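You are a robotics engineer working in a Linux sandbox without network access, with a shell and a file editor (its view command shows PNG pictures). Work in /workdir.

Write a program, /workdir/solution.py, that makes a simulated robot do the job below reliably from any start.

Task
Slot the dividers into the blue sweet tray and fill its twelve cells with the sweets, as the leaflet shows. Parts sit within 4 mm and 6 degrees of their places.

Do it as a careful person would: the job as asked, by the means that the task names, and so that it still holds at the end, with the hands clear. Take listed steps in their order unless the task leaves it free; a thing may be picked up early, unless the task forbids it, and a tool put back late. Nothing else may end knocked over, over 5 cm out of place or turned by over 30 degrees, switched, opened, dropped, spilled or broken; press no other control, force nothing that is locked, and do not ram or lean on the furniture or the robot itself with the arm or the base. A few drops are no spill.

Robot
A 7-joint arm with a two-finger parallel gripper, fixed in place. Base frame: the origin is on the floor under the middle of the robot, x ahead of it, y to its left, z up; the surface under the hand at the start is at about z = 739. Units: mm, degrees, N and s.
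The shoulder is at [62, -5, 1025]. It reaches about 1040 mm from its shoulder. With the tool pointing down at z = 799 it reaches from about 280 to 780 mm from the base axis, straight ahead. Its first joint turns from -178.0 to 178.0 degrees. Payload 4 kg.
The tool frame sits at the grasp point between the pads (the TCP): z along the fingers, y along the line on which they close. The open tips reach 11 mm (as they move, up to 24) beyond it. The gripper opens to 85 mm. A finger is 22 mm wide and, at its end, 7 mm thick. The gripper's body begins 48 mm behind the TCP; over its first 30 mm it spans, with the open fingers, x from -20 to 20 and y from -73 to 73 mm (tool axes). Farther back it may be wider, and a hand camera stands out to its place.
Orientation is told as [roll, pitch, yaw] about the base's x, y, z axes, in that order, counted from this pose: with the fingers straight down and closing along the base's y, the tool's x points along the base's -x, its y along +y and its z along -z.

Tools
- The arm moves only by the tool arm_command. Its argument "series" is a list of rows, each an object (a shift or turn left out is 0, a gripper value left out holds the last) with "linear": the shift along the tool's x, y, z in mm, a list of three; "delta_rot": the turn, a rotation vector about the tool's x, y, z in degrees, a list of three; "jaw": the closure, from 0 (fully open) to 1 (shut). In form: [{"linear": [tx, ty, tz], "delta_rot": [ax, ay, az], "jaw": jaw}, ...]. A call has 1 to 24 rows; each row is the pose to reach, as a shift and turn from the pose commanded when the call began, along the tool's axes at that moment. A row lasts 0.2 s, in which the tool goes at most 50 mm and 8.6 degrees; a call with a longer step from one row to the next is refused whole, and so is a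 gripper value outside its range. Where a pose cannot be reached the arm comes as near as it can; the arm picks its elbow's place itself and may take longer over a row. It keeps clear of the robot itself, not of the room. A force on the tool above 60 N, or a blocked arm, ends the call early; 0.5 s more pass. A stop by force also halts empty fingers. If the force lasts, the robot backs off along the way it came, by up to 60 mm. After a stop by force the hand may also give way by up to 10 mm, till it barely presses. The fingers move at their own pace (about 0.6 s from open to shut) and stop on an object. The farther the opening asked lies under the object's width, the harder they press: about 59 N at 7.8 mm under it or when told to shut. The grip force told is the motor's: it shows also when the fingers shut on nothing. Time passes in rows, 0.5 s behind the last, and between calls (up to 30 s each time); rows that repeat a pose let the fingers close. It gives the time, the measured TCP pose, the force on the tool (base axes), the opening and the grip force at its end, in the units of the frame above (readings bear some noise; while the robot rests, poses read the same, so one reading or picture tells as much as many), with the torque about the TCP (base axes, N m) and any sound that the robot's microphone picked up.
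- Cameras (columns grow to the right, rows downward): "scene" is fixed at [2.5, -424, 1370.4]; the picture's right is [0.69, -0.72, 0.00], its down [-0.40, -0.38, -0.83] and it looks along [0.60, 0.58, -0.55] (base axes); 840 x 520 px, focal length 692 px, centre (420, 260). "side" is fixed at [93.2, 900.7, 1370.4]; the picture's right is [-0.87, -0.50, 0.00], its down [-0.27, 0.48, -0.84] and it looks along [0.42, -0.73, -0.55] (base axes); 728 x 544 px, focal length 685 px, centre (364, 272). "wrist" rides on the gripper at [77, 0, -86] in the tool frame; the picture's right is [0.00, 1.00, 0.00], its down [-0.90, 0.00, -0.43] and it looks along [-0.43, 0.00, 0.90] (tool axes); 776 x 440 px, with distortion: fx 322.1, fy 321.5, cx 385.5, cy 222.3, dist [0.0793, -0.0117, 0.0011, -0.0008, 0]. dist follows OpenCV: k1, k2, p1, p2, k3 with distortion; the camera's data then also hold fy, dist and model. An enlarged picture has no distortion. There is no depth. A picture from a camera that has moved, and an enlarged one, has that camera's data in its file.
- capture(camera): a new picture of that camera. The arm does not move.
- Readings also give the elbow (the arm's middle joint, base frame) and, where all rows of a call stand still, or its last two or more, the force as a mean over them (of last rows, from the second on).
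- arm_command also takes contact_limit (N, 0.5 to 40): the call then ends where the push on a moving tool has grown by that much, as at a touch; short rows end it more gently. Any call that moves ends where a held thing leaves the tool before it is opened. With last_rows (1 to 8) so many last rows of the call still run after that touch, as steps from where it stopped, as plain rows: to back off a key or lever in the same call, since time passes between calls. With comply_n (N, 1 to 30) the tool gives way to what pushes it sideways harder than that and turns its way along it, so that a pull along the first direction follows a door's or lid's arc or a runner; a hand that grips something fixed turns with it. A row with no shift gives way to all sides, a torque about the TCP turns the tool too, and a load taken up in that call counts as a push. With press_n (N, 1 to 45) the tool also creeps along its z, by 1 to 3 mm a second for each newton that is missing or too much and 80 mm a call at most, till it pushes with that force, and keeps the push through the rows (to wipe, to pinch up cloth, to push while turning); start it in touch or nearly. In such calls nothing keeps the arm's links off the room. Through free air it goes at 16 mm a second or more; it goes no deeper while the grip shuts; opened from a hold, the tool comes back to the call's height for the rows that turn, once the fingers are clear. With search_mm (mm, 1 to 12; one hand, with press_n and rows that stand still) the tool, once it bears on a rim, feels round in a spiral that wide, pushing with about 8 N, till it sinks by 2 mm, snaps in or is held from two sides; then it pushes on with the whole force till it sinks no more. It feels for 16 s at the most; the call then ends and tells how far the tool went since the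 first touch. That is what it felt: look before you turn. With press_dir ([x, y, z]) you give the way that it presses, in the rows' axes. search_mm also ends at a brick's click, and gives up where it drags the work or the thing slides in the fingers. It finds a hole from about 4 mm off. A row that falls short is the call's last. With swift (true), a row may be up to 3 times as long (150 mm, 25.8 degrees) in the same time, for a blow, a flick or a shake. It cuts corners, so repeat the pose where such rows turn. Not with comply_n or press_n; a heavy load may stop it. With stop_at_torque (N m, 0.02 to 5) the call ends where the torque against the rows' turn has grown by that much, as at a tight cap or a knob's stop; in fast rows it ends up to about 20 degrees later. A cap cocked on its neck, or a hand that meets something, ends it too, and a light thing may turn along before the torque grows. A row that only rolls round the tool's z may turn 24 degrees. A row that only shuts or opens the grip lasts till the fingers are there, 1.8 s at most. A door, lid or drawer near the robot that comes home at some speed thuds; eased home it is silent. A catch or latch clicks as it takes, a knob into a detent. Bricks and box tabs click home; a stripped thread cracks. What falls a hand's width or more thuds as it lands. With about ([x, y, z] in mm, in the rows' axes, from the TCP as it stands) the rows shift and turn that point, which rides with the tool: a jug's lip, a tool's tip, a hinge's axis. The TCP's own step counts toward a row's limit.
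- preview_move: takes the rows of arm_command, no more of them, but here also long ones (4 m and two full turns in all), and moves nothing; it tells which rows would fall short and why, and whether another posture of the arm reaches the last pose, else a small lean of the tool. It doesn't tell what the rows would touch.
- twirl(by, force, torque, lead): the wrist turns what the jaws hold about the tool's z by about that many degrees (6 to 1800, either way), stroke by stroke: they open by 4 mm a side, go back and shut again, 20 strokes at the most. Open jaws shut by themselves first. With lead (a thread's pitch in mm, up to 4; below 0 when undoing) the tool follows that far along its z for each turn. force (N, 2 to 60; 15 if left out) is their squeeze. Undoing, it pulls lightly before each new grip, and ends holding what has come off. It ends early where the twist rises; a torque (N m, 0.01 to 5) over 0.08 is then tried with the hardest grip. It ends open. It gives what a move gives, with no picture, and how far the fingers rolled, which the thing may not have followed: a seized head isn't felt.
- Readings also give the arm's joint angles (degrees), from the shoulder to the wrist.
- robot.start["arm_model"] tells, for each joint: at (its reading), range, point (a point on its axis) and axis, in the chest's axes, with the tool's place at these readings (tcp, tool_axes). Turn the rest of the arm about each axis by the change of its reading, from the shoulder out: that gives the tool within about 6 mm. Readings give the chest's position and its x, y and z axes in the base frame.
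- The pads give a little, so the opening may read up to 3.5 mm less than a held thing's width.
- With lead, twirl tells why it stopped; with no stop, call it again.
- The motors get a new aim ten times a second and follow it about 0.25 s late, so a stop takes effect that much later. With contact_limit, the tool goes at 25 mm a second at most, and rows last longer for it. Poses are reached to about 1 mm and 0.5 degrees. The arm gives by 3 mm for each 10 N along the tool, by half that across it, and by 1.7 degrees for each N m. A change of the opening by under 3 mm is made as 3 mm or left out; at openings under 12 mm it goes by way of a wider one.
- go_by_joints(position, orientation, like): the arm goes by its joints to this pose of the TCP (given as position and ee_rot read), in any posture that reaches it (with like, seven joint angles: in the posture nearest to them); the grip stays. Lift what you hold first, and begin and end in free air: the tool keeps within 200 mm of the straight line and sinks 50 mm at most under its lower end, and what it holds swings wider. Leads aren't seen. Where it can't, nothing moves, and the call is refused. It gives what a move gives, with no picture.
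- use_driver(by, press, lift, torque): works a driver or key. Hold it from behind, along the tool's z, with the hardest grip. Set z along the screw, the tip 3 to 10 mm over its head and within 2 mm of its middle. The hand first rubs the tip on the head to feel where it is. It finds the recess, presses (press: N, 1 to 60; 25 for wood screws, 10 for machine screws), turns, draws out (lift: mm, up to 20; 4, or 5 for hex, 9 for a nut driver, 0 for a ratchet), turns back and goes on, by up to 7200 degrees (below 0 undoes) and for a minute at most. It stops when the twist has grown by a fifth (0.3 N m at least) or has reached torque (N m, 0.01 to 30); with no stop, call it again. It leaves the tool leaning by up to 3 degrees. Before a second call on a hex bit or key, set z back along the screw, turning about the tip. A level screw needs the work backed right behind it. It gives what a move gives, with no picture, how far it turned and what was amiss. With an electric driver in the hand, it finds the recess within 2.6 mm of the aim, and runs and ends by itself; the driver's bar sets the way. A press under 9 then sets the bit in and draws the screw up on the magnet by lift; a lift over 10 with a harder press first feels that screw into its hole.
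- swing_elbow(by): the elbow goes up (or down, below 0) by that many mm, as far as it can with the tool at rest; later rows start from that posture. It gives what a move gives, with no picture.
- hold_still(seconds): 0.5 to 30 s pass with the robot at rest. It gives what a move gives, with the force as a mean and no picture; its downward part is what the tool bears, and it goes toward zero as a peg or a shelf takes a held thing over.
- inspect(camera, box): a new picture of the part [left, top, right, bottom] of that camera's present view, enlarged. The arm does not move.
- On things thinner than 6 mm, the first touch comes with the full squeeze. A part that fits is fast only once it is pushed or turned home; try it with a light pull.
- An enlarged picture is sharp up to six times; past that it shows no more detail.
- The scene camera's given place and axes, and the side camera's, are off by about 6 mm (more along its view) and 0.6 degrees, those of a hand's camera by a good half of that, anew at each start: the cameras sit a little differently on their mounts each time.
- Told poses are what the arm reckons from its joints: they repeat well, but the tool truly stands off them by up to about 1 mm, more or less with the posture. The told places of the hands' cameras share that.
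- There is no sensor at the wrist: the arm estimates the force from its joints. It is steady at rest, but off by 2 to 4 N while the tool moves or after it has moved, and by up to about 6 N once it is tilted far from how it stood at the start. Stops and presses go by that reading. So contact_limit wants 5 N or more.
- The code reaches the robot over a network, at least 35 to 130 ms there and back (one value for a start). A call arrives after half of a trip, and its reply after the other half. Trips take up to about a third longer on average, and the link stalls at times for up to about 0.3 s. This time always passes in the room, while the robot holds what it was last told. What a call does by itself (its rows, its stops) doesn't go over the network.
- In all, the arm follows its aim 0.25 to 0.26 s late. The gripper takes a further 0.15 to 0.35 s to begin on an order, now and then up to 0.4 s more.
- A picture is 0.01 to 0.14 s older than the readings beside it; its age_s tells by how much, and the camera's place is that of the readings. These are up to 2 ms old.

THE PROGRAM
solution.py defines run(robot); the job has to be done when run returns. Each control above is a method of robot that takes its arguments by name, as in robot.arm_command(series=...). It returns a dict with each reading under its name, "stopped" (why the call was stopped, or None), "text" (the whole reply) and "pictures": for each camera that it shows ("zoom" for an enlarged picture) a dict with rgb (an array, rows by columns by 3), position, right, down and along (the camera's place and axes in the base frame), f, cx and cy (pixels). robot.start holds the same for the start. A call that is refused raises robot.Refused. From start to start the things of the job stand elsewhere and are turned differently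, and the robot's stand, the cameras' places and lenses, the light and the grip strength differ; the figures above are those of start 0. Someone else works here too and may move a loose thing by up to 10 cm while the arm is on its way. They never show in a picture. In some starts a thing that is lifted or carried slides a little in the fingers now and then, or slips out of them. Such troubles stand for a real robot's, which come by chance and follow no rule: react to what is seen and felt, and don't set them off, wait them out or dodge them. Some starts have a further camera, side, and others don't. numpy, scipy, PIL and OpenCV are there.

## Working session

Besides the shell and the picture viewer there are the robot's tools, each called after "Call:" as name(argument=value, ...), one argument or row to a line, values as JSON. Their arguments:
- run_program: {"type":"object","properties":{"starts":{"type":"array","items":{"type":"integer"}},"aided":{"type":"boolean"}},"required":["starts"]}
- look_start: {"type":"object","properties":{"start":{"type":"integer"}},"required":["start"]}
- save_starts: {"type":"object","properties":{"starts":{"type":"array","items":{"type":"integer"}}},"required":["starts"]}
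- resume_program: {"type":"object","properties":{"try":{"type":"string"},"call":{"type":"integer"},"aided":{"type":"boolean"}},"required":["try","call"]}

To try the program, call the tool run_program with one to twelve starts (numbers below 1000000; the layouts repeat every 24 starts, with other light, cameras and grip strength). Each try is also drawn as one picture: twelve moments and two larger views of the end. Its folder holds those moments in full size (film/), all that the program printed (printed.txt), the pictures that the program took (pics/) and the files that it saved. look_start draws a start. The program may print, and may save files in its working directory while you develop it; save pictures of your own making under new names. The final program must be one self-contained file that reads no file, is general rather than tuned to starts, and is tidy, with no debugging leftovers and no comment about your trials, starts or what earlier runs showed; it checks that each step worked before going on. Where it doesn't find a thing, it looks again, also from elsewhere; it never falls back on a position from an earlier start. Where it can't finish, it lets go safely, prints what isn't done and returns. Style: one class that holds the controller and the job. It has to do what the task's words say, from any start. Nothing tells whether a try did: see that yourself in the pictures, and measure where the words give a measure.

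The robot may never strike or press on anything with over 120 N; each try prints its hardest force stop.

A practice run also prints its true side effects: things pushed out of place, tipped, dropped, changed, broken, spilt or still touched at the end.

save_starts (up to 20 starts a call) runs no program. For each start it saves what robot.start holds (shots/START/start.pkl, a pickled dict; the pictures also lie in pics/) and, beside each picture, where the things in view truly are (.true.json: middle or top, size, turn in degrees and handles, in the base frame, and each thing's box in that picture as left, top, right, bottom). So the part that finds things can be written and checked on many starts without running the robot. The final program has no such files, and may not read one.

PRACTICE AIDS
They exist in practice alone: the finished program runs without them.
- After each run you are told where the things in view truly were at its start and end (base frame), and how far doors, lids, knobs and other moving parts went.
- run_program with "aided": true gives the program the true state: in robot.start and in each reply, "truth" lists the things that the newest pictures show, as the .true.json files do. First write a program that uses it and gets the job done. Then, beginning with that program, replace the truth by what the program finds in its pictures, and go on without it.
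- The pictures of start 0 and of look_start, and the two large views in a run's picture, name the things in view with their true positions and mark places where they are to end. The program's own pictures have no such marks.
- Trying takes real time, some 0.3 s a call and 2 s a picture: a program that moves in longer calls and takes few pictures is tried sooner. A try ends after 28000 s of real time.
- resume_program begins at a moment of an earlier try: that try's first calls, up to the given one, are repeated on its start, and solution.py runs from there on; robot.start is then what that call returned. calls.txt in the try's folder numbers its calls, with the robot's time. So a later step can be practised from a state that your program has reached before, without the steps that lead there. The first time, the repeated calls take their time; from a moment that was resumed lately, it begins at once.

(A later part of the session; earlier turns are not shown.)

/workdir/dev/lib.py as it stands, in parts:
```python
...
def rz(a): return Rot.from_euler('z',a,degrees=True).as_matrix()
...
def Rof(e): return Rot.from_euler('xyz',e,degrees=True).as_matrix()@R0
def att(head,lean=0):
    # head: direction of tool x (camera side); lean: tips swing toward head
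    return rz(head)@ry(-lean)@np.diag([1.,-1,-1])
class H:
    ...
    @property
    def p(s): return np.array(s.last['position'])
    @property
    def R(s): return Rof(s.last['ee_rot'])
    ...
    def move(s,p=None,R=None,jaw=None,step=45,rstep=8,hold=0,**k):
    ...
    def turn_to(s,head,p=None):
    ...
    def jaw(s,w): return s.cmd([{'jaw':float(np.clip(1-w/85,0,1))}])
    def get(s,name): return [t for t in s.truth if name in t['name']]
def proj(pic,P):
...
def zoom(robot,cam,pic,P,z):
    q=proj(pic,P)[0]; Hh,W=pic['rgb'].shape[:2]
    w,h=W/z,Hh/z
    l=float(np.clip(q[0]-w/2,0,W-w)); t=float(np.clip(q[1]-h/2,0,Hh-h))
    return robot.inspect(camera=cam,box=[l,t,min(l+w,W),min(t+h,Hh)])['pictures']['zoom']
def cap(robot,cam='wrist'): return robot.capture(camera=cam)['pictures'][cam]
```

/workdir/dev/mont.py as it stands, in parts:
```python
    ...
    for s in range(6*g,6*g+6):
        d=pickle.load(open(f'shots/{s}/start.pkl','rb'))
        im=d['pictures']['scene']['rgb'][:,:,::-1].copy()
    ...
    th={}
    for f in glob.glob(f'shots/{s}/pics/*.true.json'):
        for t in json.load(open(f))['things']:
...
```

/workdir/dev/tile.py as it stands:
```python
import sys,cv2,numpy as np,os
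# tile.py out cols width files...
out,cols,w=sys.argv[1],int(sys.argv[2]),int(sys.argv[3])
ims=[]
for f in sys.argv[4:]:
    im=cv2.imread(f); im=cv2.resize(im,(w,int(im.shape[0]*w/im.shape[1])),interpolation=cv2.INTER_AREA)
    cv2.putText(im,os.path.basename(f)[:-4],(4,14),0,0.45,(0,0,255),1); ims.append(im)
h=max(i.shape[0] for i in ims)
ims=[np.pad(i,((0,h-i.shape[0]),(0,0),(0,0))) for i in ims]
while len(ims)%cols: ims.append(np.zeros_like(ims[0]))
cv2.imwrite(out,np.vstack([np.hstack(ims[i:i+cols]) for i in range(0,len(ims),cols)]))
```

View /workdir/dev/a.png

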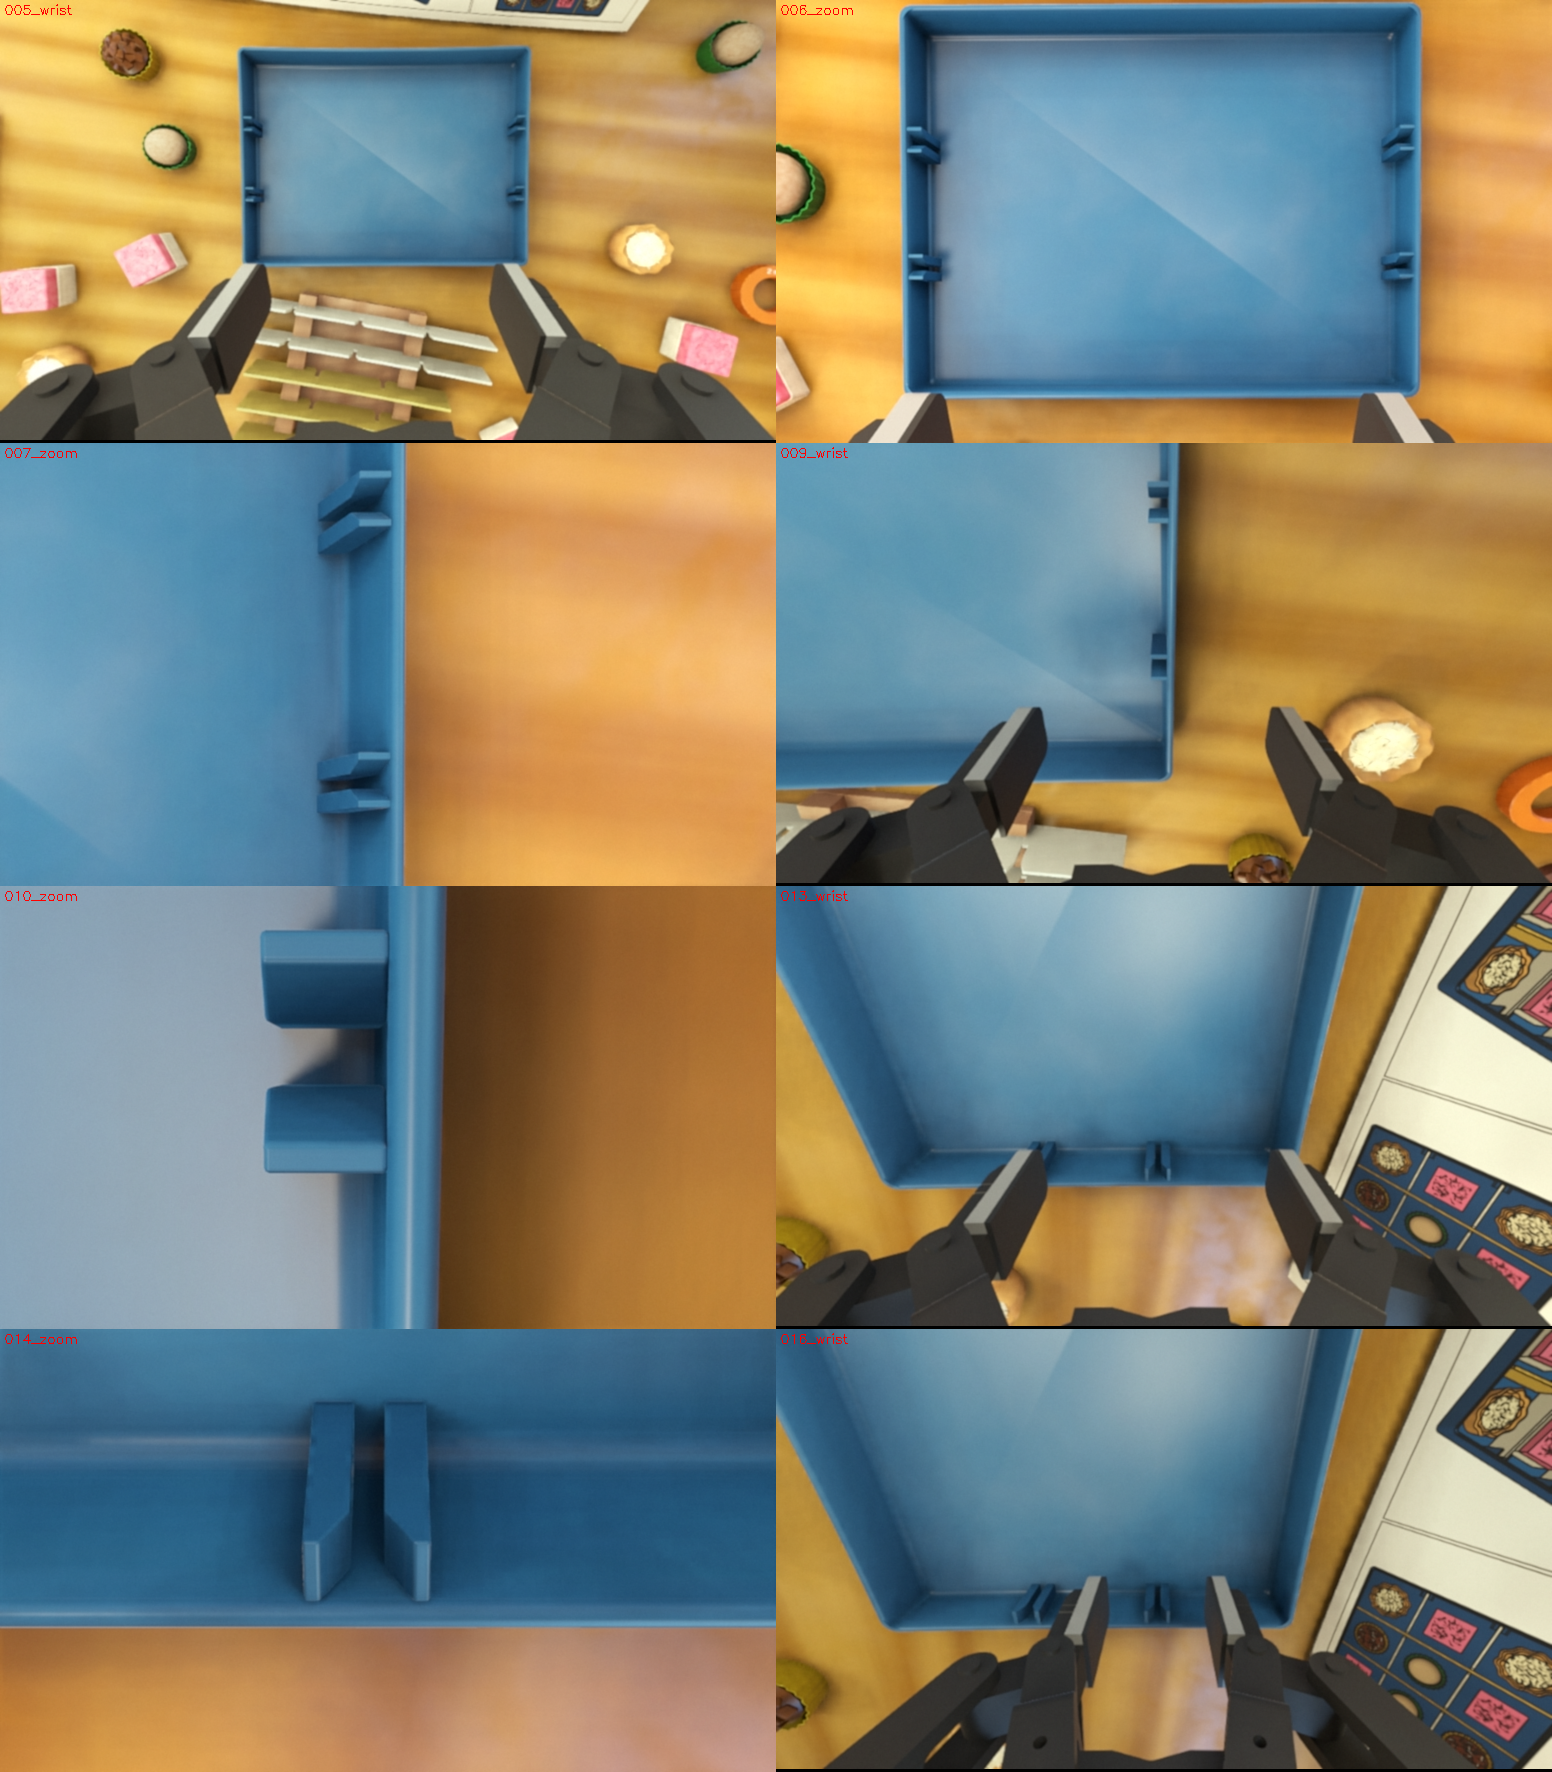

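View /workdir/dev/b.png

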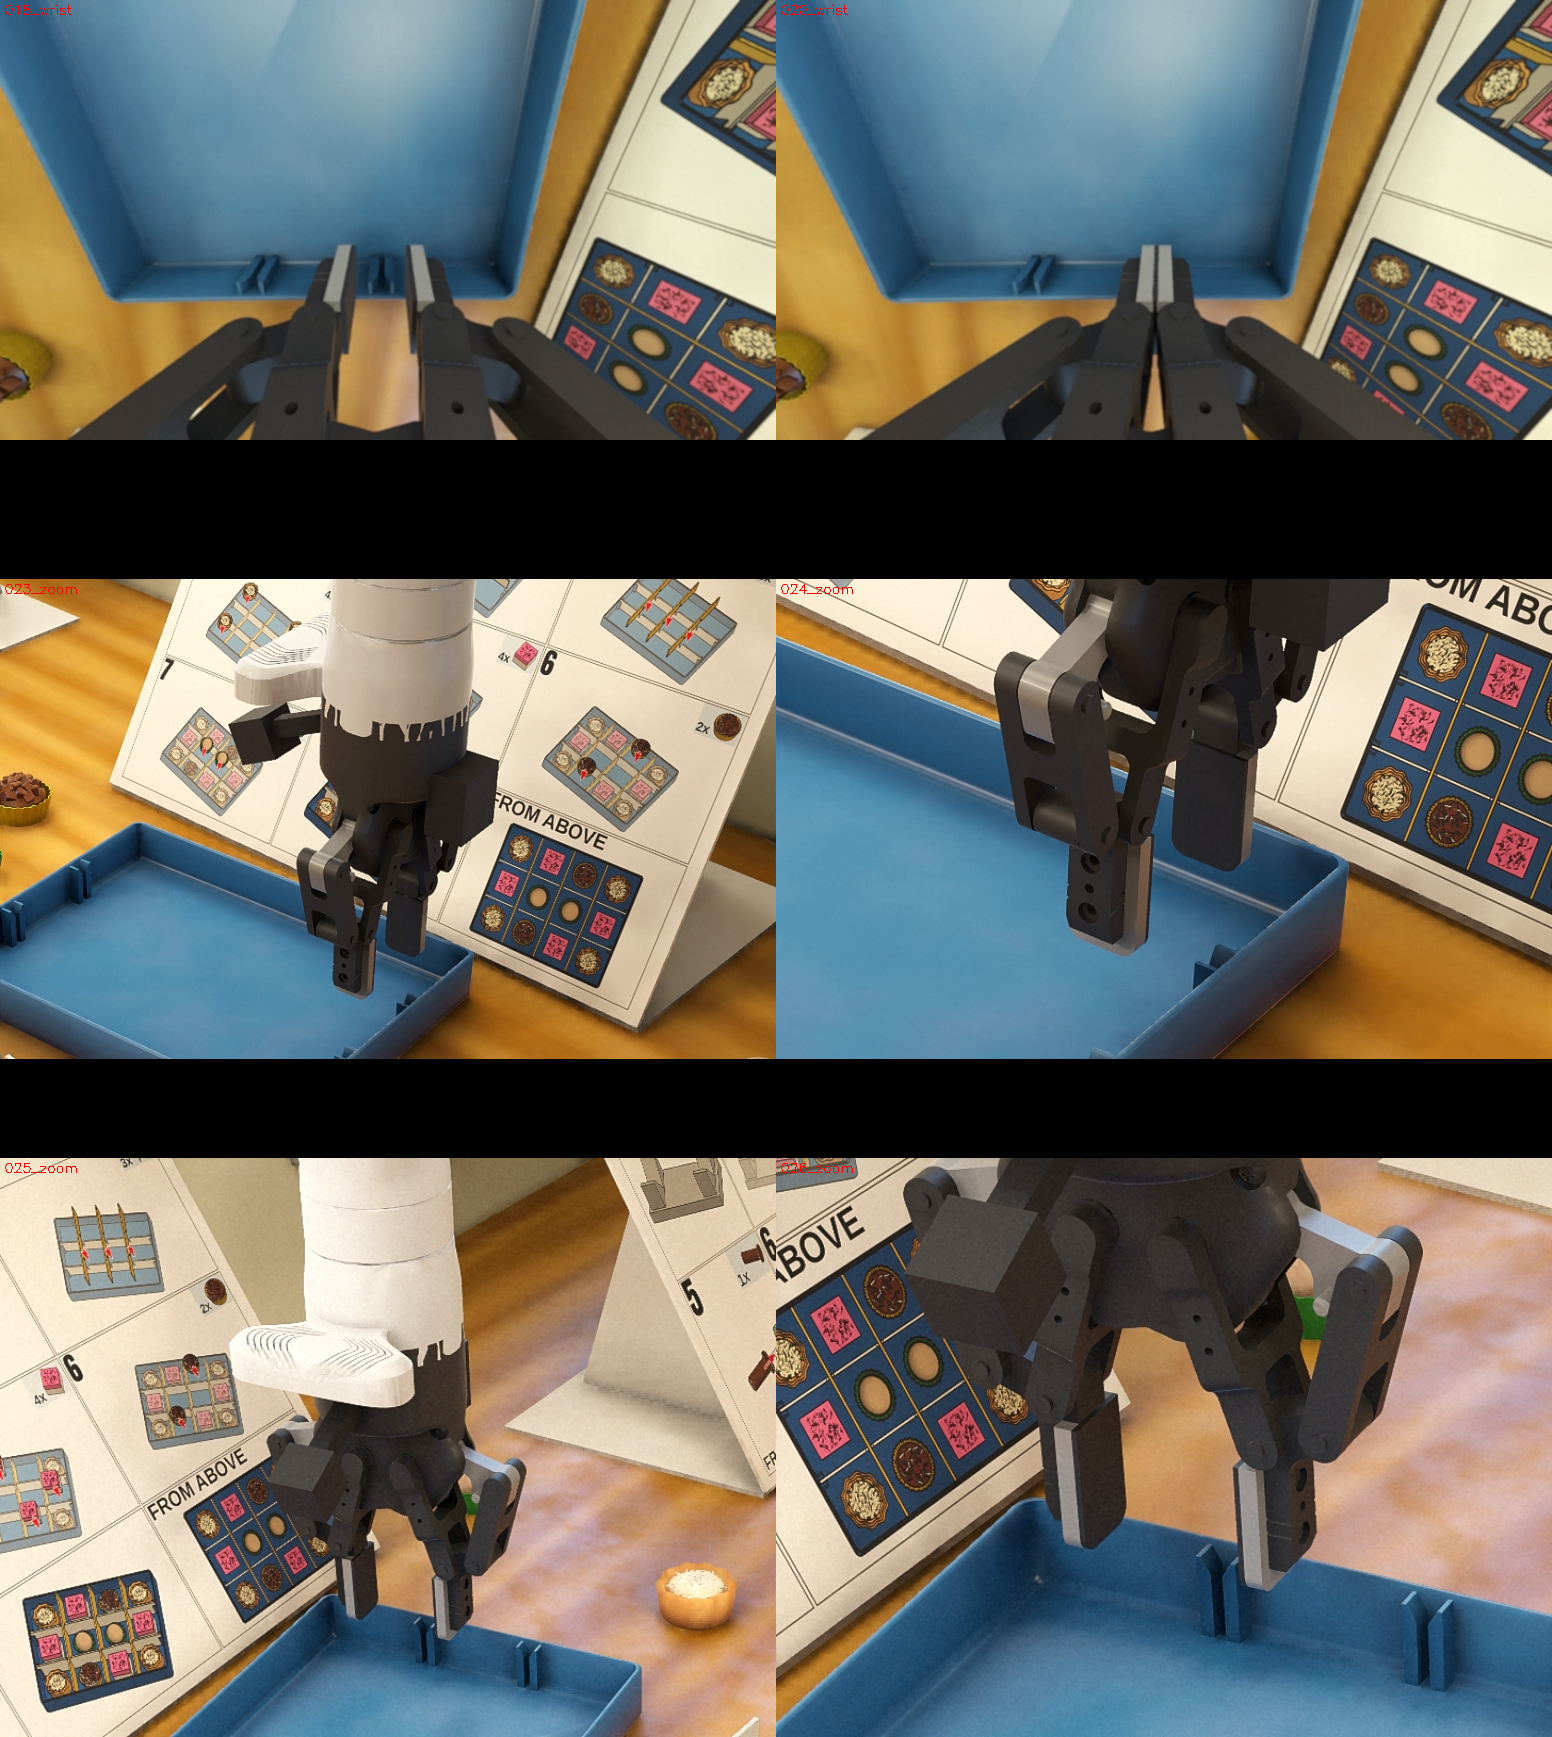

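View /workdir/dev/c.png

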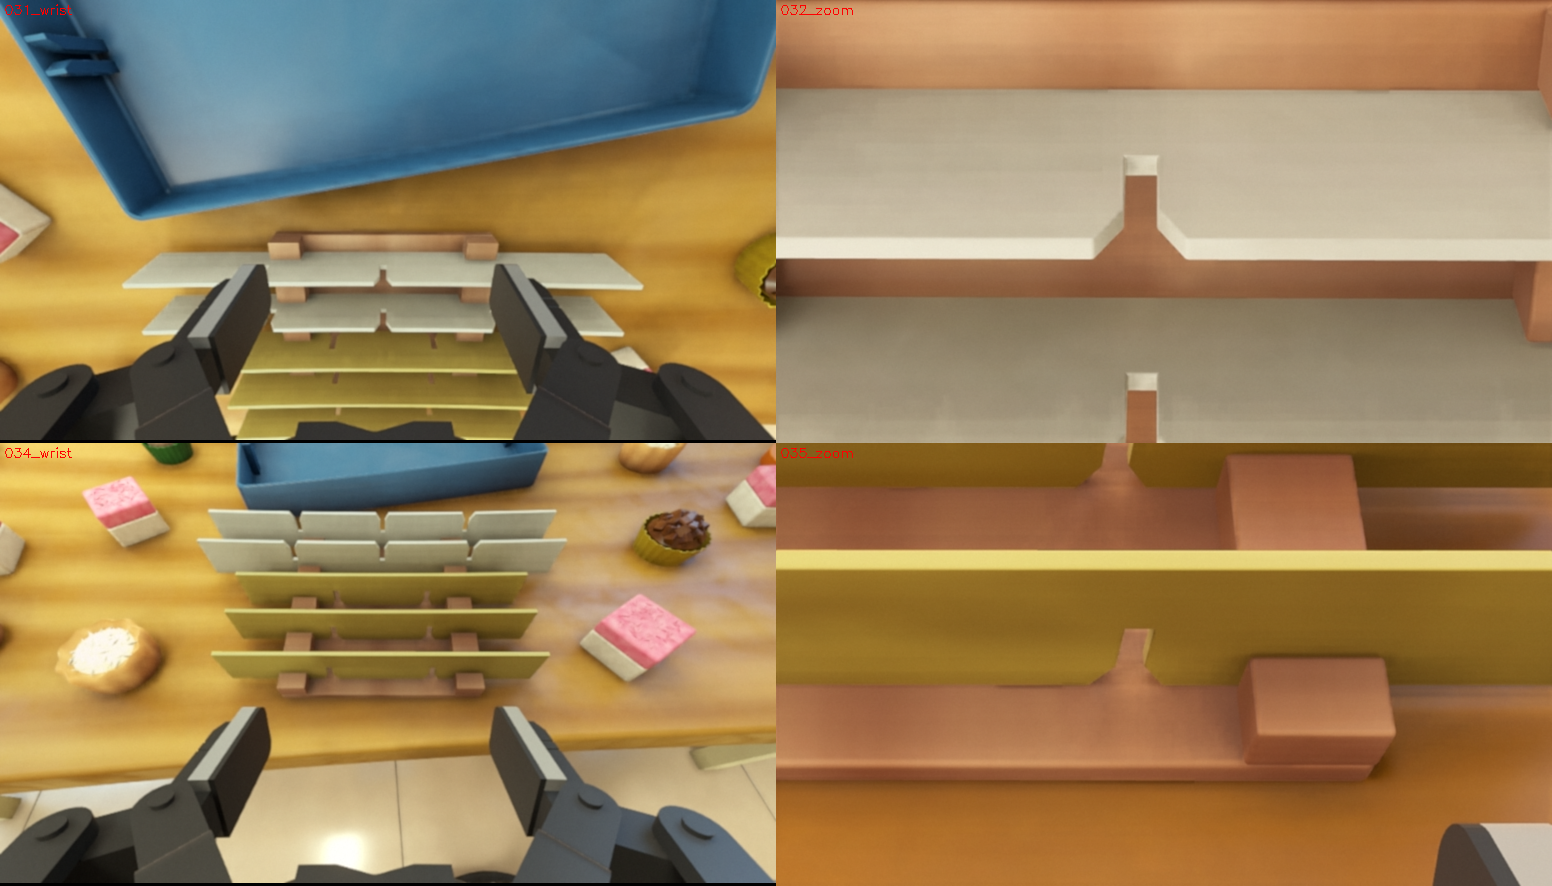

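```bash
cd /workdir; cat > dev/reach.py <<'E'
import pickle, json, numpy as np, glob, sys, cv2
sys.path.insert(0,'dev')
from lib import *
for s in range(24):
    d=pickle.load(open(f'shots/{s}/start.pkl','rb'))
    th={}
    for f in glob.glob(f'shots/{s}/pics/*.true.json'):
        for t in json.load(open(f))['things']: th[(t['name'],tuple(t['centre']))]=t
    tray=[t for t in th.values() if 'tray' in t['name']][0]
    sw=[t for t in th.values() if 'divider' not in t['name'] and 'tray' not in t['name']]
    dv=[t for t in th.values() if 'divider' in t['name']]
    c=np.array([t['centre'][:2] for t in sw]); r=np.hypot(c[:,0]-60,c[:,1]); o=np.argsort(-r)
    tc=np.array(tray['centre'][:2]); Rr=rz(tray['yaw'])[:2,:2]
    cells=np.array([tc+Rr@[a,b] for a in (-91.5,91.5) for b in (61,)])-[60,0]
    D=np.linalg.norm(c[:,None]-c,axis=2)+np.eye(len(c))*999
    l=(c-tc)@Rr; dt=np.linalg.norm(np.maximum(np.abs(l)-[125,94.5],0),axis=1)
    dd=min(np.linalg.norm(np.maximum(np.abs((c-t['centre'][:2])@rz(t['yaw'])[:2,:2])-[t['size'][0]/2,1],0),axis=1).min() for t in dv)
    print(s,'far',[(sw[i]['name'].split()[-1],int(r[i])) for i in o[:3]],'near',int(r.min()),'cells',np.linalg.norm(cells,axis=1).round(),'plane',round((tc-[60,0])@Rr[:,1]+30.5),'gap sw',D.min().round(),'tray',dt.min().round(),'div',dd.round(),'u',np.abs(l[:,0]).min().round(),np.abs(l[:,0]).max().round(),'v',l[:,1].min().round(),l[:,1].max().round())
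def load(f):
    p=json.load(open(f+'.json')); p={k:np.array(v) if isinstance(v,list) else v for k,v in p.items()}; p['rgb']=cv2.imread(f+'.png'); return p
p=load('runs/006_start0/pics/023_zoom'); R=Rof([0.1,-0.1,-82.8]); t=np.array([696.7,117,801.5])
im=cv2.resize(p['rgb'],None,fx=2,fy=2)
for x in range(-80,121,20):
    a=proj(p,[t+R@[x,-18,-200],t+R@[x,-18,20]])*2; cv2.line(im,tuple(a[0].astype(int)),tuple(a[1].astype(int)),(0,255,0),1); cv2.putText(im,str(x),tuple(a[1].astype(int)),0,.5,(0,0,255),1)
for z in range(-200,21,20):
    a=proj(p,[t+R@[-80,-18,z],t+R@[120,-18,z]])*2; cv2.line(im,tuple(a[0].astype(int)),tuple(a[1].astype(int)),(0,255,0),1); cv2.putText(im,str(z),tuple(a[0].astype(int)),0,.5,(0,0,255),1)
print(R.T@(p['position']-t))
cv2.imwrite('dev/a.png',im[:,450:1250])
E
python3 dev/reach.py
```

```text
0 far [('drop', 795), ('ball', 727), ('ball', 711)] near 349 cells [714. 678.] plane 646 gap sw 76.0 tray 70.0 div 64.0 u 112.0 302.0 v -283.0 94.0
1 far [('tart', 873), ('drop', 793), ('ball', 742)] near 445 cells [774. 709.] plane 658 gap sw 82.0 tray 55.0 div 62.0 u 179.0 295.0 v -240.0 97.0
2 far [('tart', 849), ('square', 748), ('tart', 736)] near 463 cells [748. 727.] plane 696 gap sw 80.0 tray 58.0 div 77.0 u 182.0 299.0 v -265.0 114.0
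3 far [('drop', 891), ('ball', 754), ('ball', 737)] near 481 cells [752. 700.] plane 661 gap sw 65.0 tray 51.0 div 37.0 u 124.0 313.0 v -243.0 109.0
4 far [('tart', 840), ('drop', 749), ('square', 733)] near 448 cells [725. 731.] plane 692 gap sw 75.0 tray 58.0 div 43.0 u 129.0 313.0 v -239.0 166.0
5 far [('ball', 786), ('tart', 724), ('square', 695)] near 431 cells [698. 676.] plane 646 gap sw 80.0 tray 68.0 div 42.0 u 151.0 317.0 v -260.0 72.0
6 far [('square', 788), ('ball', 781), ('drop', 701)] near 377 cells [715. 677.] plane 644 gap sw 84.0 tray 44.0 div 64.0 u 166.0 338.0 v -241.0 161.0
7 far [('tart', 952), ('square', 832), ('ball', 808)] near 481 cells [798. 747.] plane 707 gap sw 66.0 tray 57.0 div 53.0 u 138.0 276.0 v -241.0 188.0
8 far [('tart', 807), ('square', 787), ('tart', 753)] near 460 cells [740. 699.] plane 665 gap sw 64.0 tray 49.0 div 51.0 u 127.0 274.0 v -274.0 152.0
9 far [('tart', 845), ('tart', 817), ('square', 728)] near 401 cells [767. 712.] plane 669 gap sw 66.0 tray 43.0 div 80.0 u 168.0 278.0 v -254.0 90.0
10 far [('tart', 832), ('tart', 791), ('square', 744)] near 384 cells [755. 674.] plane 603 gap sw 74.0 tray 52.0 div 55.0 u 136.0 303.0 v -255.0 91.0
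11 far [('square', 764), ('tart', 741), ('tart', 633)] near 404 cells [685. 671.] plane 639 gap sw 81.0 tray 52.0 div 65.0 u 168.0 322.0 v -227.0 84.0
12 far [('tart', 853), ('tart', 785), ('drop', 700)] near 355 cells [687. 653.] plane 621 gap sw 72.0 tray 53.0 div 82.0 u 178.0 336.0 v -241.0 157.0
13 far [('tart', 857), ('drop', 841), ('ball', 760)] near 418 cells [798. 736.] plane 686 gap sw 85.0 tray 86.0 div 50.0 u 159.0 342.0 v -297.0 88.0
14 far [('ball', 951), ('tart', 880), ('square', 758)] near 404 cells [779. 725.] plane 683 gap sw 76.0 tray 57.0 div 41.0 u 145.0 352.0 v -252.0 106.0
15 far [('tart', 815), ('square', 802), ('ball', 718)] near 356 cells [756. 689.] plane 635 gap sw 80.0 tray 61.0 div 63.0 u 157.0 356.0 v -267.0 58.0
16 far [('drop', 856), ('ball', 705), ('square', 684)] near 384 cells [690. 665.] plane 635 gap sw 65.0 tray 39.0 div 48.0 u 159.0 280.0 v -246.0 167.0
17 far [('tart', 833), ('ball', 816), ('drop', 742)] near 383 cells [765. 699.] plane 647 gap sw 69.0 tray 63.0 div 72.0 u 134.0 331.0 v -256.0 117.0
18 far [('drop', 887), ('ball', 817), ('square', 783)] near 512 cells [775. 744.] plane 712 gap sw 62.0 tray 48.0 div 57.0 u 173.0 299.0 v -260.0 97.0
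19 far [('tart', 851), ('square', 805), ('square', 744)] near 351 cells [687. 782.] plane 593 gap sw 69.0 tray 50.0 div 48.0 u 157.0 301.0 v -270.0 123.0
20 far [('tart', 926), ('ball', 883), ('tart', 754)] near 443 cells [791. 721.] plane 661 gap sw 85.0 tray 47.0 div 56.0 u 152.0 309.0 v -244.0 168.0
21 far [('tart', 813), ('ball', 745), ('drop', 614)] near 300 cells [666. 619.] plane 584 gap sw 70.0 tray 64.0 div 68.0 u 160.0 294.0 v -283.0 160.0
22 far [('square', 790), ('square', 781), ('ball', 694)] near 352 cells [665. 714.] plane 628 gap sw 72.0 tray 41.0 div 73.0 u 166.0 286.0 v -248.0 182.0
23 far [('square', 902), ('square', 714), ('drop', 691)] near 366 cells [714. 669.] plane 634 gap sw 82.0 tray 51.0 div 67.0 u 176.0 306.0 v -252.0 170.0
[-450.719955   -755.5386069  -569.43374122]
```

```bash
cd /workdir; cat >> dev/lib.py <<'E'
def tip(w): return 11+np.sqrt(57.15**2-(w/2-4.9)**2)-43.5
E
cat > solution.py <<'E'
import sys; sys.path.insert(0,'/workdir/dev')
from lib import *
def run(robot):
    h=H(robot)
    tray=h.get('tray')[0]; c=np.array(tray['centre']); yaw=tray['yaw']; z0=tray['foot_top_z'][0]
    T=h.get('tart')[1]; P=h.get('square')[1]; B=h.get('ball')[0]; D=h.get('drop')[0]
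    h.turn_to(yaw+90+30,[450,380,z0+200])
    for t,w,head,lean in ((T,44,40,0),(P,35,34,0),(B,40,40,0),(D,42,35,15)):
        print(t['name'])
        p=np.array(t['centre']); R=att(head,lean)
        g=np.array([p[0],p[1],z0+10])-R[:,2]*tip(w)
        h.move(g+[0,0,70],R,jaw=1-(w+17)/85,hold=1)
        h.move(g,R,hold=1)
        for wd in (w+3,w-0.5):
            h.jaw(wd)
        cap(robot)
        for wd in (w+4,w-1.5,w+4,w-2.5,w+4,w-4,w-8):
            h.jaw(wd)
        h.move(g+[0,0,30],R); cap(robot)
        zoom(robot,'side',robot.start['pictures']['side'],h.p,6)
        h.move(g,R)
        h.jaw(w+17)
        h.move(g+[0,0,70],R)
    for cam in ('scene','side'):
        pic=robot.start['pictures'][cam]
        d=pic['position']-[500,300,0]; az=np.degrees(np.arctan2(d[1],d[0]))
        h.move([500,300,z0+200],att(35,0))
        h.turn_to(az+90 if cam=='scene' else az+180)
        zoom(robot,cam,pic,h.p+[0,0,80],2.5)
E
```

```text
(no output)
```

Call:
run_program(
  starts=[0],
  aided=true,
)

```text
start 0: the program ran to its end; ended at 89 s after 81 calls; force stops 0; side effects: none; picture: runs/007_start0/film.png
truly, at the start (base frame, mm): blue sweet tray middle [654.0, 212.0, 754.0], turned -83.0 degrees; long divider middle [479.0, 218.0, 758.0], turned -93.0 degrees; long divider middle [508.0, 216.0, 758.0], turned -93.0 degrees; short divider middle [392.0, 223.0, 758.0], turned -93.0 degrees; short divider middle [421.0, 222.0, 758.0], turned -93.0 degrees; short divider middle [450.0, 220.0, 758.0], turned -93.0 degrees; coconut tart middle [432.0, 479.0, 750.0], turned -123.0 degrees; coconut drop middle [719.0, 446.0, 753.0], turned -111.0 degrees; pink coconut square middle [506.0, 498.0, 753.0], turned 100.0 degrees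; coconut tart middle [412.0, 382.0, 750.0], turned 124.0 degrees; pink coconut square middle [541.0, 410.0, 753.0], turned 34.0 degrees; tamarind ball middle [643.0, 407.0, 754.0], turned -31.0 degrees; tamarind ball middle [784.0, -73.0, 754.0], turned 123.0 degrees; pink coconut square middle [405.0, 69.0, 753.0], turned 32.0 degrees; coconut tart middle [403.0, -67.0, 750.0], turned 72.0 degrees; pink coconut square middle [523.0, -81.0, 753.0], turned -7.0 degrees
truly, at the end (base frame, mm): blue sweet tray middle [654.0, 212.0, 754.0], turned -83.0 degrees; long divider middle [479.0, 218.0, 758.0], turned -93.0 degrees; long divider middle [508.0, 216.0, 758.0], turned -93.0 degrees; short divider middle [392.0, 223.0, 758.0], turned -93.0 degrees; short divider middle [421.0, 222.0, 758.0], turned -93.0 degrees; short divider middle [450.0, 220.0, 758.0], turned -93.0 degrees; coconut tart middle [432.0, 479.0, 750.0], turned -123.0 degrees; coconut drop middle [719.0, 447.0, 753.0], turned -113.0 degrees; pink coconut square middle [506.0, 498.0, 753.0], turned 100.0 degrees; coconut tart middle [412.0, 382.0, 750.0], turned 123.0 degrees; pink coconut square middle [541.0, 410.0, 753.0], turned 33.0 degrees; tamarind ball middle [643.0, 407.0, 754.0], turned -31.0 degrees; tamarind ball middle [784.0, -73.0, 754.0], turned 123.0 degrees; pink coconut square middle [405.0, 69.0, 753.0], turned 32.0 degrees; coconut tart middle [403.0, -67.0, 750.0], turned 72.0 degrees; pink coconut square middle [523.0, -81.0, 753.0], turned -7.0 degrees
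714.0, 443.5, 770.1] [0.1, 15.0, -145.0] F [-0.1, 0.2, -1.5] T [-0.02, -0.14, 0.19] op 41.5 2.2 j [37.0, 73.8, 13.6, 29.9, -14.6, 62.2, 5.3] None [] 0.57
  t 66.5 [714.0, 443.4, 770.1] [0.1, 15.0, -145.0] F [0.1, 0.2, -1.4] T [-0.01, -0.13, 0.19] op 46.1 0.1 j [37.0, 73.8, 13.5, 29.9, -14.6, 62.2, 5.3] None [] 0.68
  t 68.4 [713.9, 443.3, 770.3] [0.1, 15.0, -145.0] F [0.0, 0.2, -1.4] T [-0.02, -0.13, 0.19] op 41.5 5.4 j [37.0, 73.8, 13.5, 29.9, -14.6, 62.2, 5.3] None [] 1.38
  t 69.7 [713.9, 443.3, 770.1] [0.1, 15.0, -145.0] F [-0.1, 0.2, -1.5] T [0.0, -0.15, 0.18] op 46.3 0.0 j [37.0, 73.8, 13.5, 29.9, -14.6, 62.2, 5.3] None [] 0.71
  t 70.9 [713.8, 443.2, 770.2] [0.1, 15.0, -145.0] F [-0.2, 0.2, -1.4] T [-0.01, -0.16, 0.18] op 41.5 10.9 j [37.0, 73.8, 13.5, 29.9, -14.7, 62.2, 5.3] None [] 0.67
  t 72.4 [713.8, 443.2, 770.3] [0.1, 15.0, -145.0] F [0.0, 0.3, -1.5] T [-0.03, -0.16, 0.18] op 41.5 34.0 j [37.0, 73.8, 13.5, 29.9, -14.6, 62.2, 5.3] None [] 1.05
  t 73.2 [714.2, 442.1, 798.0] [0.1, 14.8, -145.1] F [0.0, -1.6, -1.2] T [0.22, -0.03, 0.26] op 41.5 34.3 j [36.7, 72.3, 13.6, 28.0, -14.3, 65.7, 5.0] None [] 0.77
  t 75.0 [714.4, 444.0, 773.9] [-0.5, 15.3, -145.2] F [-1.1, -0.9, -0.6] T [0.24, -0.25, 0.12] op 41.5 34.2 j [36.6, 73.3, 12.9, 30.4, -14.7, 61.8, 5.6] None [] 1.35
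  t 76.9 [714.7, 443.9, 772.0] [-0.5, 15.4, -145.2] F [-1.8, -1.4, 0.1] T [0.23, -0.41, 0.13] op 59.5 0.0 j [36.6, 73.4, 12.8, 30.5, -14.7, 61.6, 5.6] None [] 1.08
  t 78.0 [714.1, 442.3, 840.8] [0.1, 15.1, -145.0] F [-1.1, -0.6, -0.1] T [-0.05, -0.42, 0.14] op 59.5 0.0 j [36.4, 70.1, 13.3, 25.2, -13.5, 70.3, 4.4] None [] 0.6
  t 80.2 [500.3, 300.4, 940.7] [0.0, -0.1, -145.0] F [-0.5, -0.8, -1.4] T [0.27, -0.2, 0.0] op 59.5 0.1 j [42.9, 35.4, 15.2, 77.4, -9.4, 68.5, 8.2] None [] 1.28
turn -69.49508628530563 8.2
  t 82.6 [500.3, 300.6, 940.4] [-0.1, 0.0, 145.4] F [-0.8, -1.2, -0.9] T [0.22, -0.31, 0.14] op 59.5 0.0 j [52.5, 37.3, 32.7, 78.1, -20.4, 70.4, -53.0] None [] 1.2
  t 85.1 [500.5, 299.5, 938.9] [0.0, -0.2, -144.7] F [-0.9, 0.1, -1.6] T [-0.05, -0.3, 0.07] op 59.5 0.1 j [43.0, 35.5, 15.6, 77.5, -9.7, 68.4, 8.7] None [] 1.35
turn -91.19375299434347 8.7
  t 86.8 [499.8, 299.6, 939.1] [0.1, 0.3, 169.5] F [-1.5, -1.1, 0.1] T [0.2, -0.33, 0.02] op 59.5 0.0 j [50.2, 36.5, 28.0, 78.4, -17.1, 69.2, -31.3] None [] 1.13
  t 88.6 [500.8, 299.9, 939.0] [0.0, -0.1, 124.1] F [-1.0, -0.9, -0.1] T [0.08, -0.27, -0.04] op 59.5 0.1 j [55.2, 38.5, 38.1, 78.2, -24.0, 71.4, -71.5] None [] 0.89
```

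```bash
cd /workdir; sed -E 's/ T \[[^]]*\]//; s/ j \[[^]]*\]//; s/None \[\].*//' runs/007_start0/printed.txt | sed -n 4,52p | cut -c5-; cat > dev/t.py <<'E'
import sys,json,cv2,glob; sys.path.insert(0,'dev')
from lib import *
def load(f):
    p=json.load(open(f+'.json')); p={k:np.array(v) if isinstance(v,list) else v for k,v in p.items()}; p['rgb']=cv2.imread(f+'.png'); return p
F=sorted(glob.glob('runs/007_start0/pics/*zoom.png'))
p=load(F[-2][:-4]); R=Rof([-0.1,0,145.4]); t=np.array([500.3,300.6,940.4])
im=cv2.resize(p['rgb'],None,fx=1.5,fy=1.5)
for x in range(-80,121,20):
    a=proj(p,[t+R@[x,0,-200],t+R@[x,0,20]])*1.5; cv2.line(im,tuple(a[0].astype(int)),tuple(a[1].astype(int)),(0,255,0),1); cv2.putText(im,str(x),tuple(a[1].astype(int)),0,.5,(0,0,255),1)
for z in range(-200,21,20):
    a=proj(p,[t+R@[-80,0,z],t+R@[120,0,z]])*1.5; cv2.line(im,tuple(a[0].astype(int)),tuple(a[1].astype(int)),(0,255,0),1); cv2.putText(im,str(z),tuple(a[0].astype(int)),0,.5,(0,0,255),1)
cv2.imwrite('dev/a.png',im[:,200:1100])
print(R.T@(p['position']-t))
E
python3 dev/t.py; cd runs/007_start0/pics;  F=($(ls *.png | grep -v ^000)); python3 /workdir/dev/tile.py /workdir/dev/b.png 4 400 ${F[0]} ${F[2]} ${F[4]} ${F[6]} ${F[1]} ${F[3]} ${F[5]} ${F[9]}
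```

```text
nut tart
6.2 [411.6, 381.8, 841.1] [0.1, 0.2, -139.7] F [-0.3, 0.1, -0.9] op 61.2 0.1 
7.4 [412.8, 381.4, 771.1] [0.2, -0.3, -140.2] F [-1.2, -0.9, 0.0] op 61.2 0.0 
8.5 [412.7, 381.4, 771.2] [0.1, -0.3, -140.2] F [-1.1, -0.8, -0.2] op 47.3 0.1 
9.8 [412.7, 381.4, 771.2] [0.2, -0.3, -140.2] F [-1.2, -1.1, -0.2] op 43.2 0.1 
11.1 [412.7, 381.4, 771.2] [0.1, -0.3, -140.2] F [-1.0, -0.9, -0.2] op 48.5 0.0 
12.1 [412.7, 381.4, 771.3] [0.1, -0.3, -140.2] F [-1.3, -0.7, 0.2] op 42.5 0.4 
13.3 [412.7, 381.4, 771.3] [0.1, -0.3, -140.2] F [-1.2, -0.9, -0.2] op 48.5 0.0 
14.4 [412.7, 381.4, 771.6] [0.1, -0.3, -140.2] F [-1.1, -1.1, 0.4] op 41.5 0.4 
15.4 [412.6, 381.6, 770.8] [0.1, -0.3, -140.2] F [-1.5, -0.8, -0.3] op 48.5 0.0 
16.6 [412.7, 381.5, 772.3] [0.1, -0.3, -140.2] F [-1.8, -1.3, 2.2] op 39.1 3.8 
17.4 [412.7, 381.5, 772.6] [0.1, -0.2, -140.2] F [-1.8, -1.1, 2.1] op 37.2 4.7 
18.2 [411.2, 382.2, 799.9] [0.1, 0.2, -139.7] F [-1.5, -0.3, -3.0] op 37.2 4.1 
19.2 [412.4, 382.4, 771.2] [-0.3, -0.3, -140.3] F [-2.1, 0.7, -1.1] op 36.7 3.2 
20.4 [412.3, 382.1, 770.9] [-0.3, -0.4, -140.3] F [-1.9, 0.9, -0.4] op 61.2 0.1 
21.3 [411.8, 381.5, 841.1] [0.1, 0.5, -139.9] F [-1.2, 0.4, -2.4] op 61.2 0.1 
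 coconut square
22.7 [541.0, 410.3, 841.4] [-0.1, -0.3, -146.0] F [-0.2, -0.6, -0.7] op 52.1 0.0 
23.9 [541.5, 409.9, 772.5] [-0.1, -0.1, -145.9] F [-0.5, 0.1, -1.5] op 52.1 0.1 
25.1 [541.5, 409.9, 772.4] [-0.1, -0.1, -145.9] F [-0.6, 0.1, -1.5] op 37.9 0.1 
26.4 [541.5, 409.9, 772.4] [-0.1, -0.1, -145.9] F [-0.6, 0.2, -1.8] op 34.8 3.1 
27.6 [541.5, 409.9, 772.5] [-0.1, -0.1, -145.9] F [-0.7, 0.1, -1.8] op 38.9 0.0 
28.6 [541.5, 409.9, 772.5] [-0.1, -0.1, -145.9] F [-0.6, 0.1, -1.6] op 34.8 5.3 
29.6 [541.5, 409.9, 772.4] [-0.1, -0.1, -145.9] F [-0.7, 0.1, -1.5] op 39.6 0.0 
30.6 [541.5, 409.8, 772.5] [-0.1, -0.1, -145.9] F [-0.7, 0.1, -1.4] op 34.8 10.2 
31.6 [541.5, 409.8, 772.5] [-0.1, -0.1, -145.9] F [-0.6, 0.2, -1.6] op 39.1 0.0 
32.8 [541.5, 409.8, 772.5] [-0.1, -0.1, -145.9] F [-0.8, 0.3, -1.5] op 34.8 22.6 
33.9 [541.6, 409.8, 772.6] [-0.1, -0.1, -145.9] F [-0.5, 0.3, -1.7] op 34.8 44.9 
34.7 [539.6, 410.3, 802.0] [0.4, 0.3, -145.9] F [-1.7, -1.2, -1.3] op 34.8 45.1 
35.7 [541.4, 409.9, 772.4] [-0.1, -0.3, -146.4] F [-0.7, 0.3, 0.8] op 34.8 45.5 
36.9 [541.4, 409.9, 771.9] [0.0, -0.3, -146.4] F [-0.9, 0.0, 0.0] op 52.8 0.2 
37.8 [541.3, 409.3, 841.8] [0.0, 0.2, -145.9] F [-2.0, -1.5, -1.0] op 52.8 0.0 
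rind ball
39.3 [643.1, 407.7, 841.3] [-0.2, -0.2, -139.8] F [0.6, -1.5, -0.9] op 57.6 0.1 
40.5 [642.8, 407.6, 772.7] [-0.2, 0.0, -140.2] F [-2.1, -0.5, -0.8] op 57.6 0.0 
41.7 [643.5, 406.8, 772.4] [-0.2, -0.1, -140.2] F [-2.2, 0.0, -0.9] op 42.7 0.0 
43.1 [643.6, 406.6, 772.5] [-0.2, -0.1, -140.2] F [-2.0, -0.6, -0.4] op 39.6 0.2 
44.4 [643.0, 407.2, 772.4] [-0.2, 0.0, -140.2] F [-2.0, -0.4, -1.0] op 43.7 0.0 
45.5 [642.6, 407.6, 772.8] [-0.2, 0.0, -140.2] F [-2.2, -0.3, -0.3] op 39.6 2.3 
46.7 [642.6, 407.6, 772.7] [-0.2, 0.0, -140.2] F [-2.0, -0.7, -0.7] op 43.9 0.1 
49.5 [642.3, 407.6, 772.4] [-0.3, 0.4, -140.2] F [-1.0, -0.9, -0.2] op 43.7 2.3 stopped in row 1: the held thing left the tool; the commanded pose is now the measured one [] 1.8
51.5 [642.5, 407.4, 773.3] [-0.2, 0.4, -140.2] F [-0.1, -0.6, -1.4] op 43.7 0.1 
52.6 [642.7, 407.2, 773.6] [-0.1, 0.4, -140.2] F [-0.4, -1.1, -1.3] op 39.6 14.3 
54.3 [642.6, 407.3, 773.7] [-0.1, 0.4, -140.2] F [-0.5, -0.7, -1.8] op 39.6 34.8 
55.1 [642.5, 406.5, 800.0] [-0.2, 0.2, -140.3] F [0.3, -1.2, 0.2] op 39.6 35.3 
56.2 [643.3, 406.9, 773.3] [0.0, -0.2, -139.7] F [-1.1, -1.7, 0.5] op 39.6 34.4 
57.4 [643.5, 407.1, 772.5] [0.0, -0.2, -139.7] F [-0.9, -0.4, -0.6] op 57.6 0.1 
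58.4 [642.8, 406.9, 841.9] [0.1, 0.1, -139.8] F [-0.6, 0.3, -1.0] op 57.6 0.0 
nut drop
[   1.70229341  878.36539876 -431.53369331]
```

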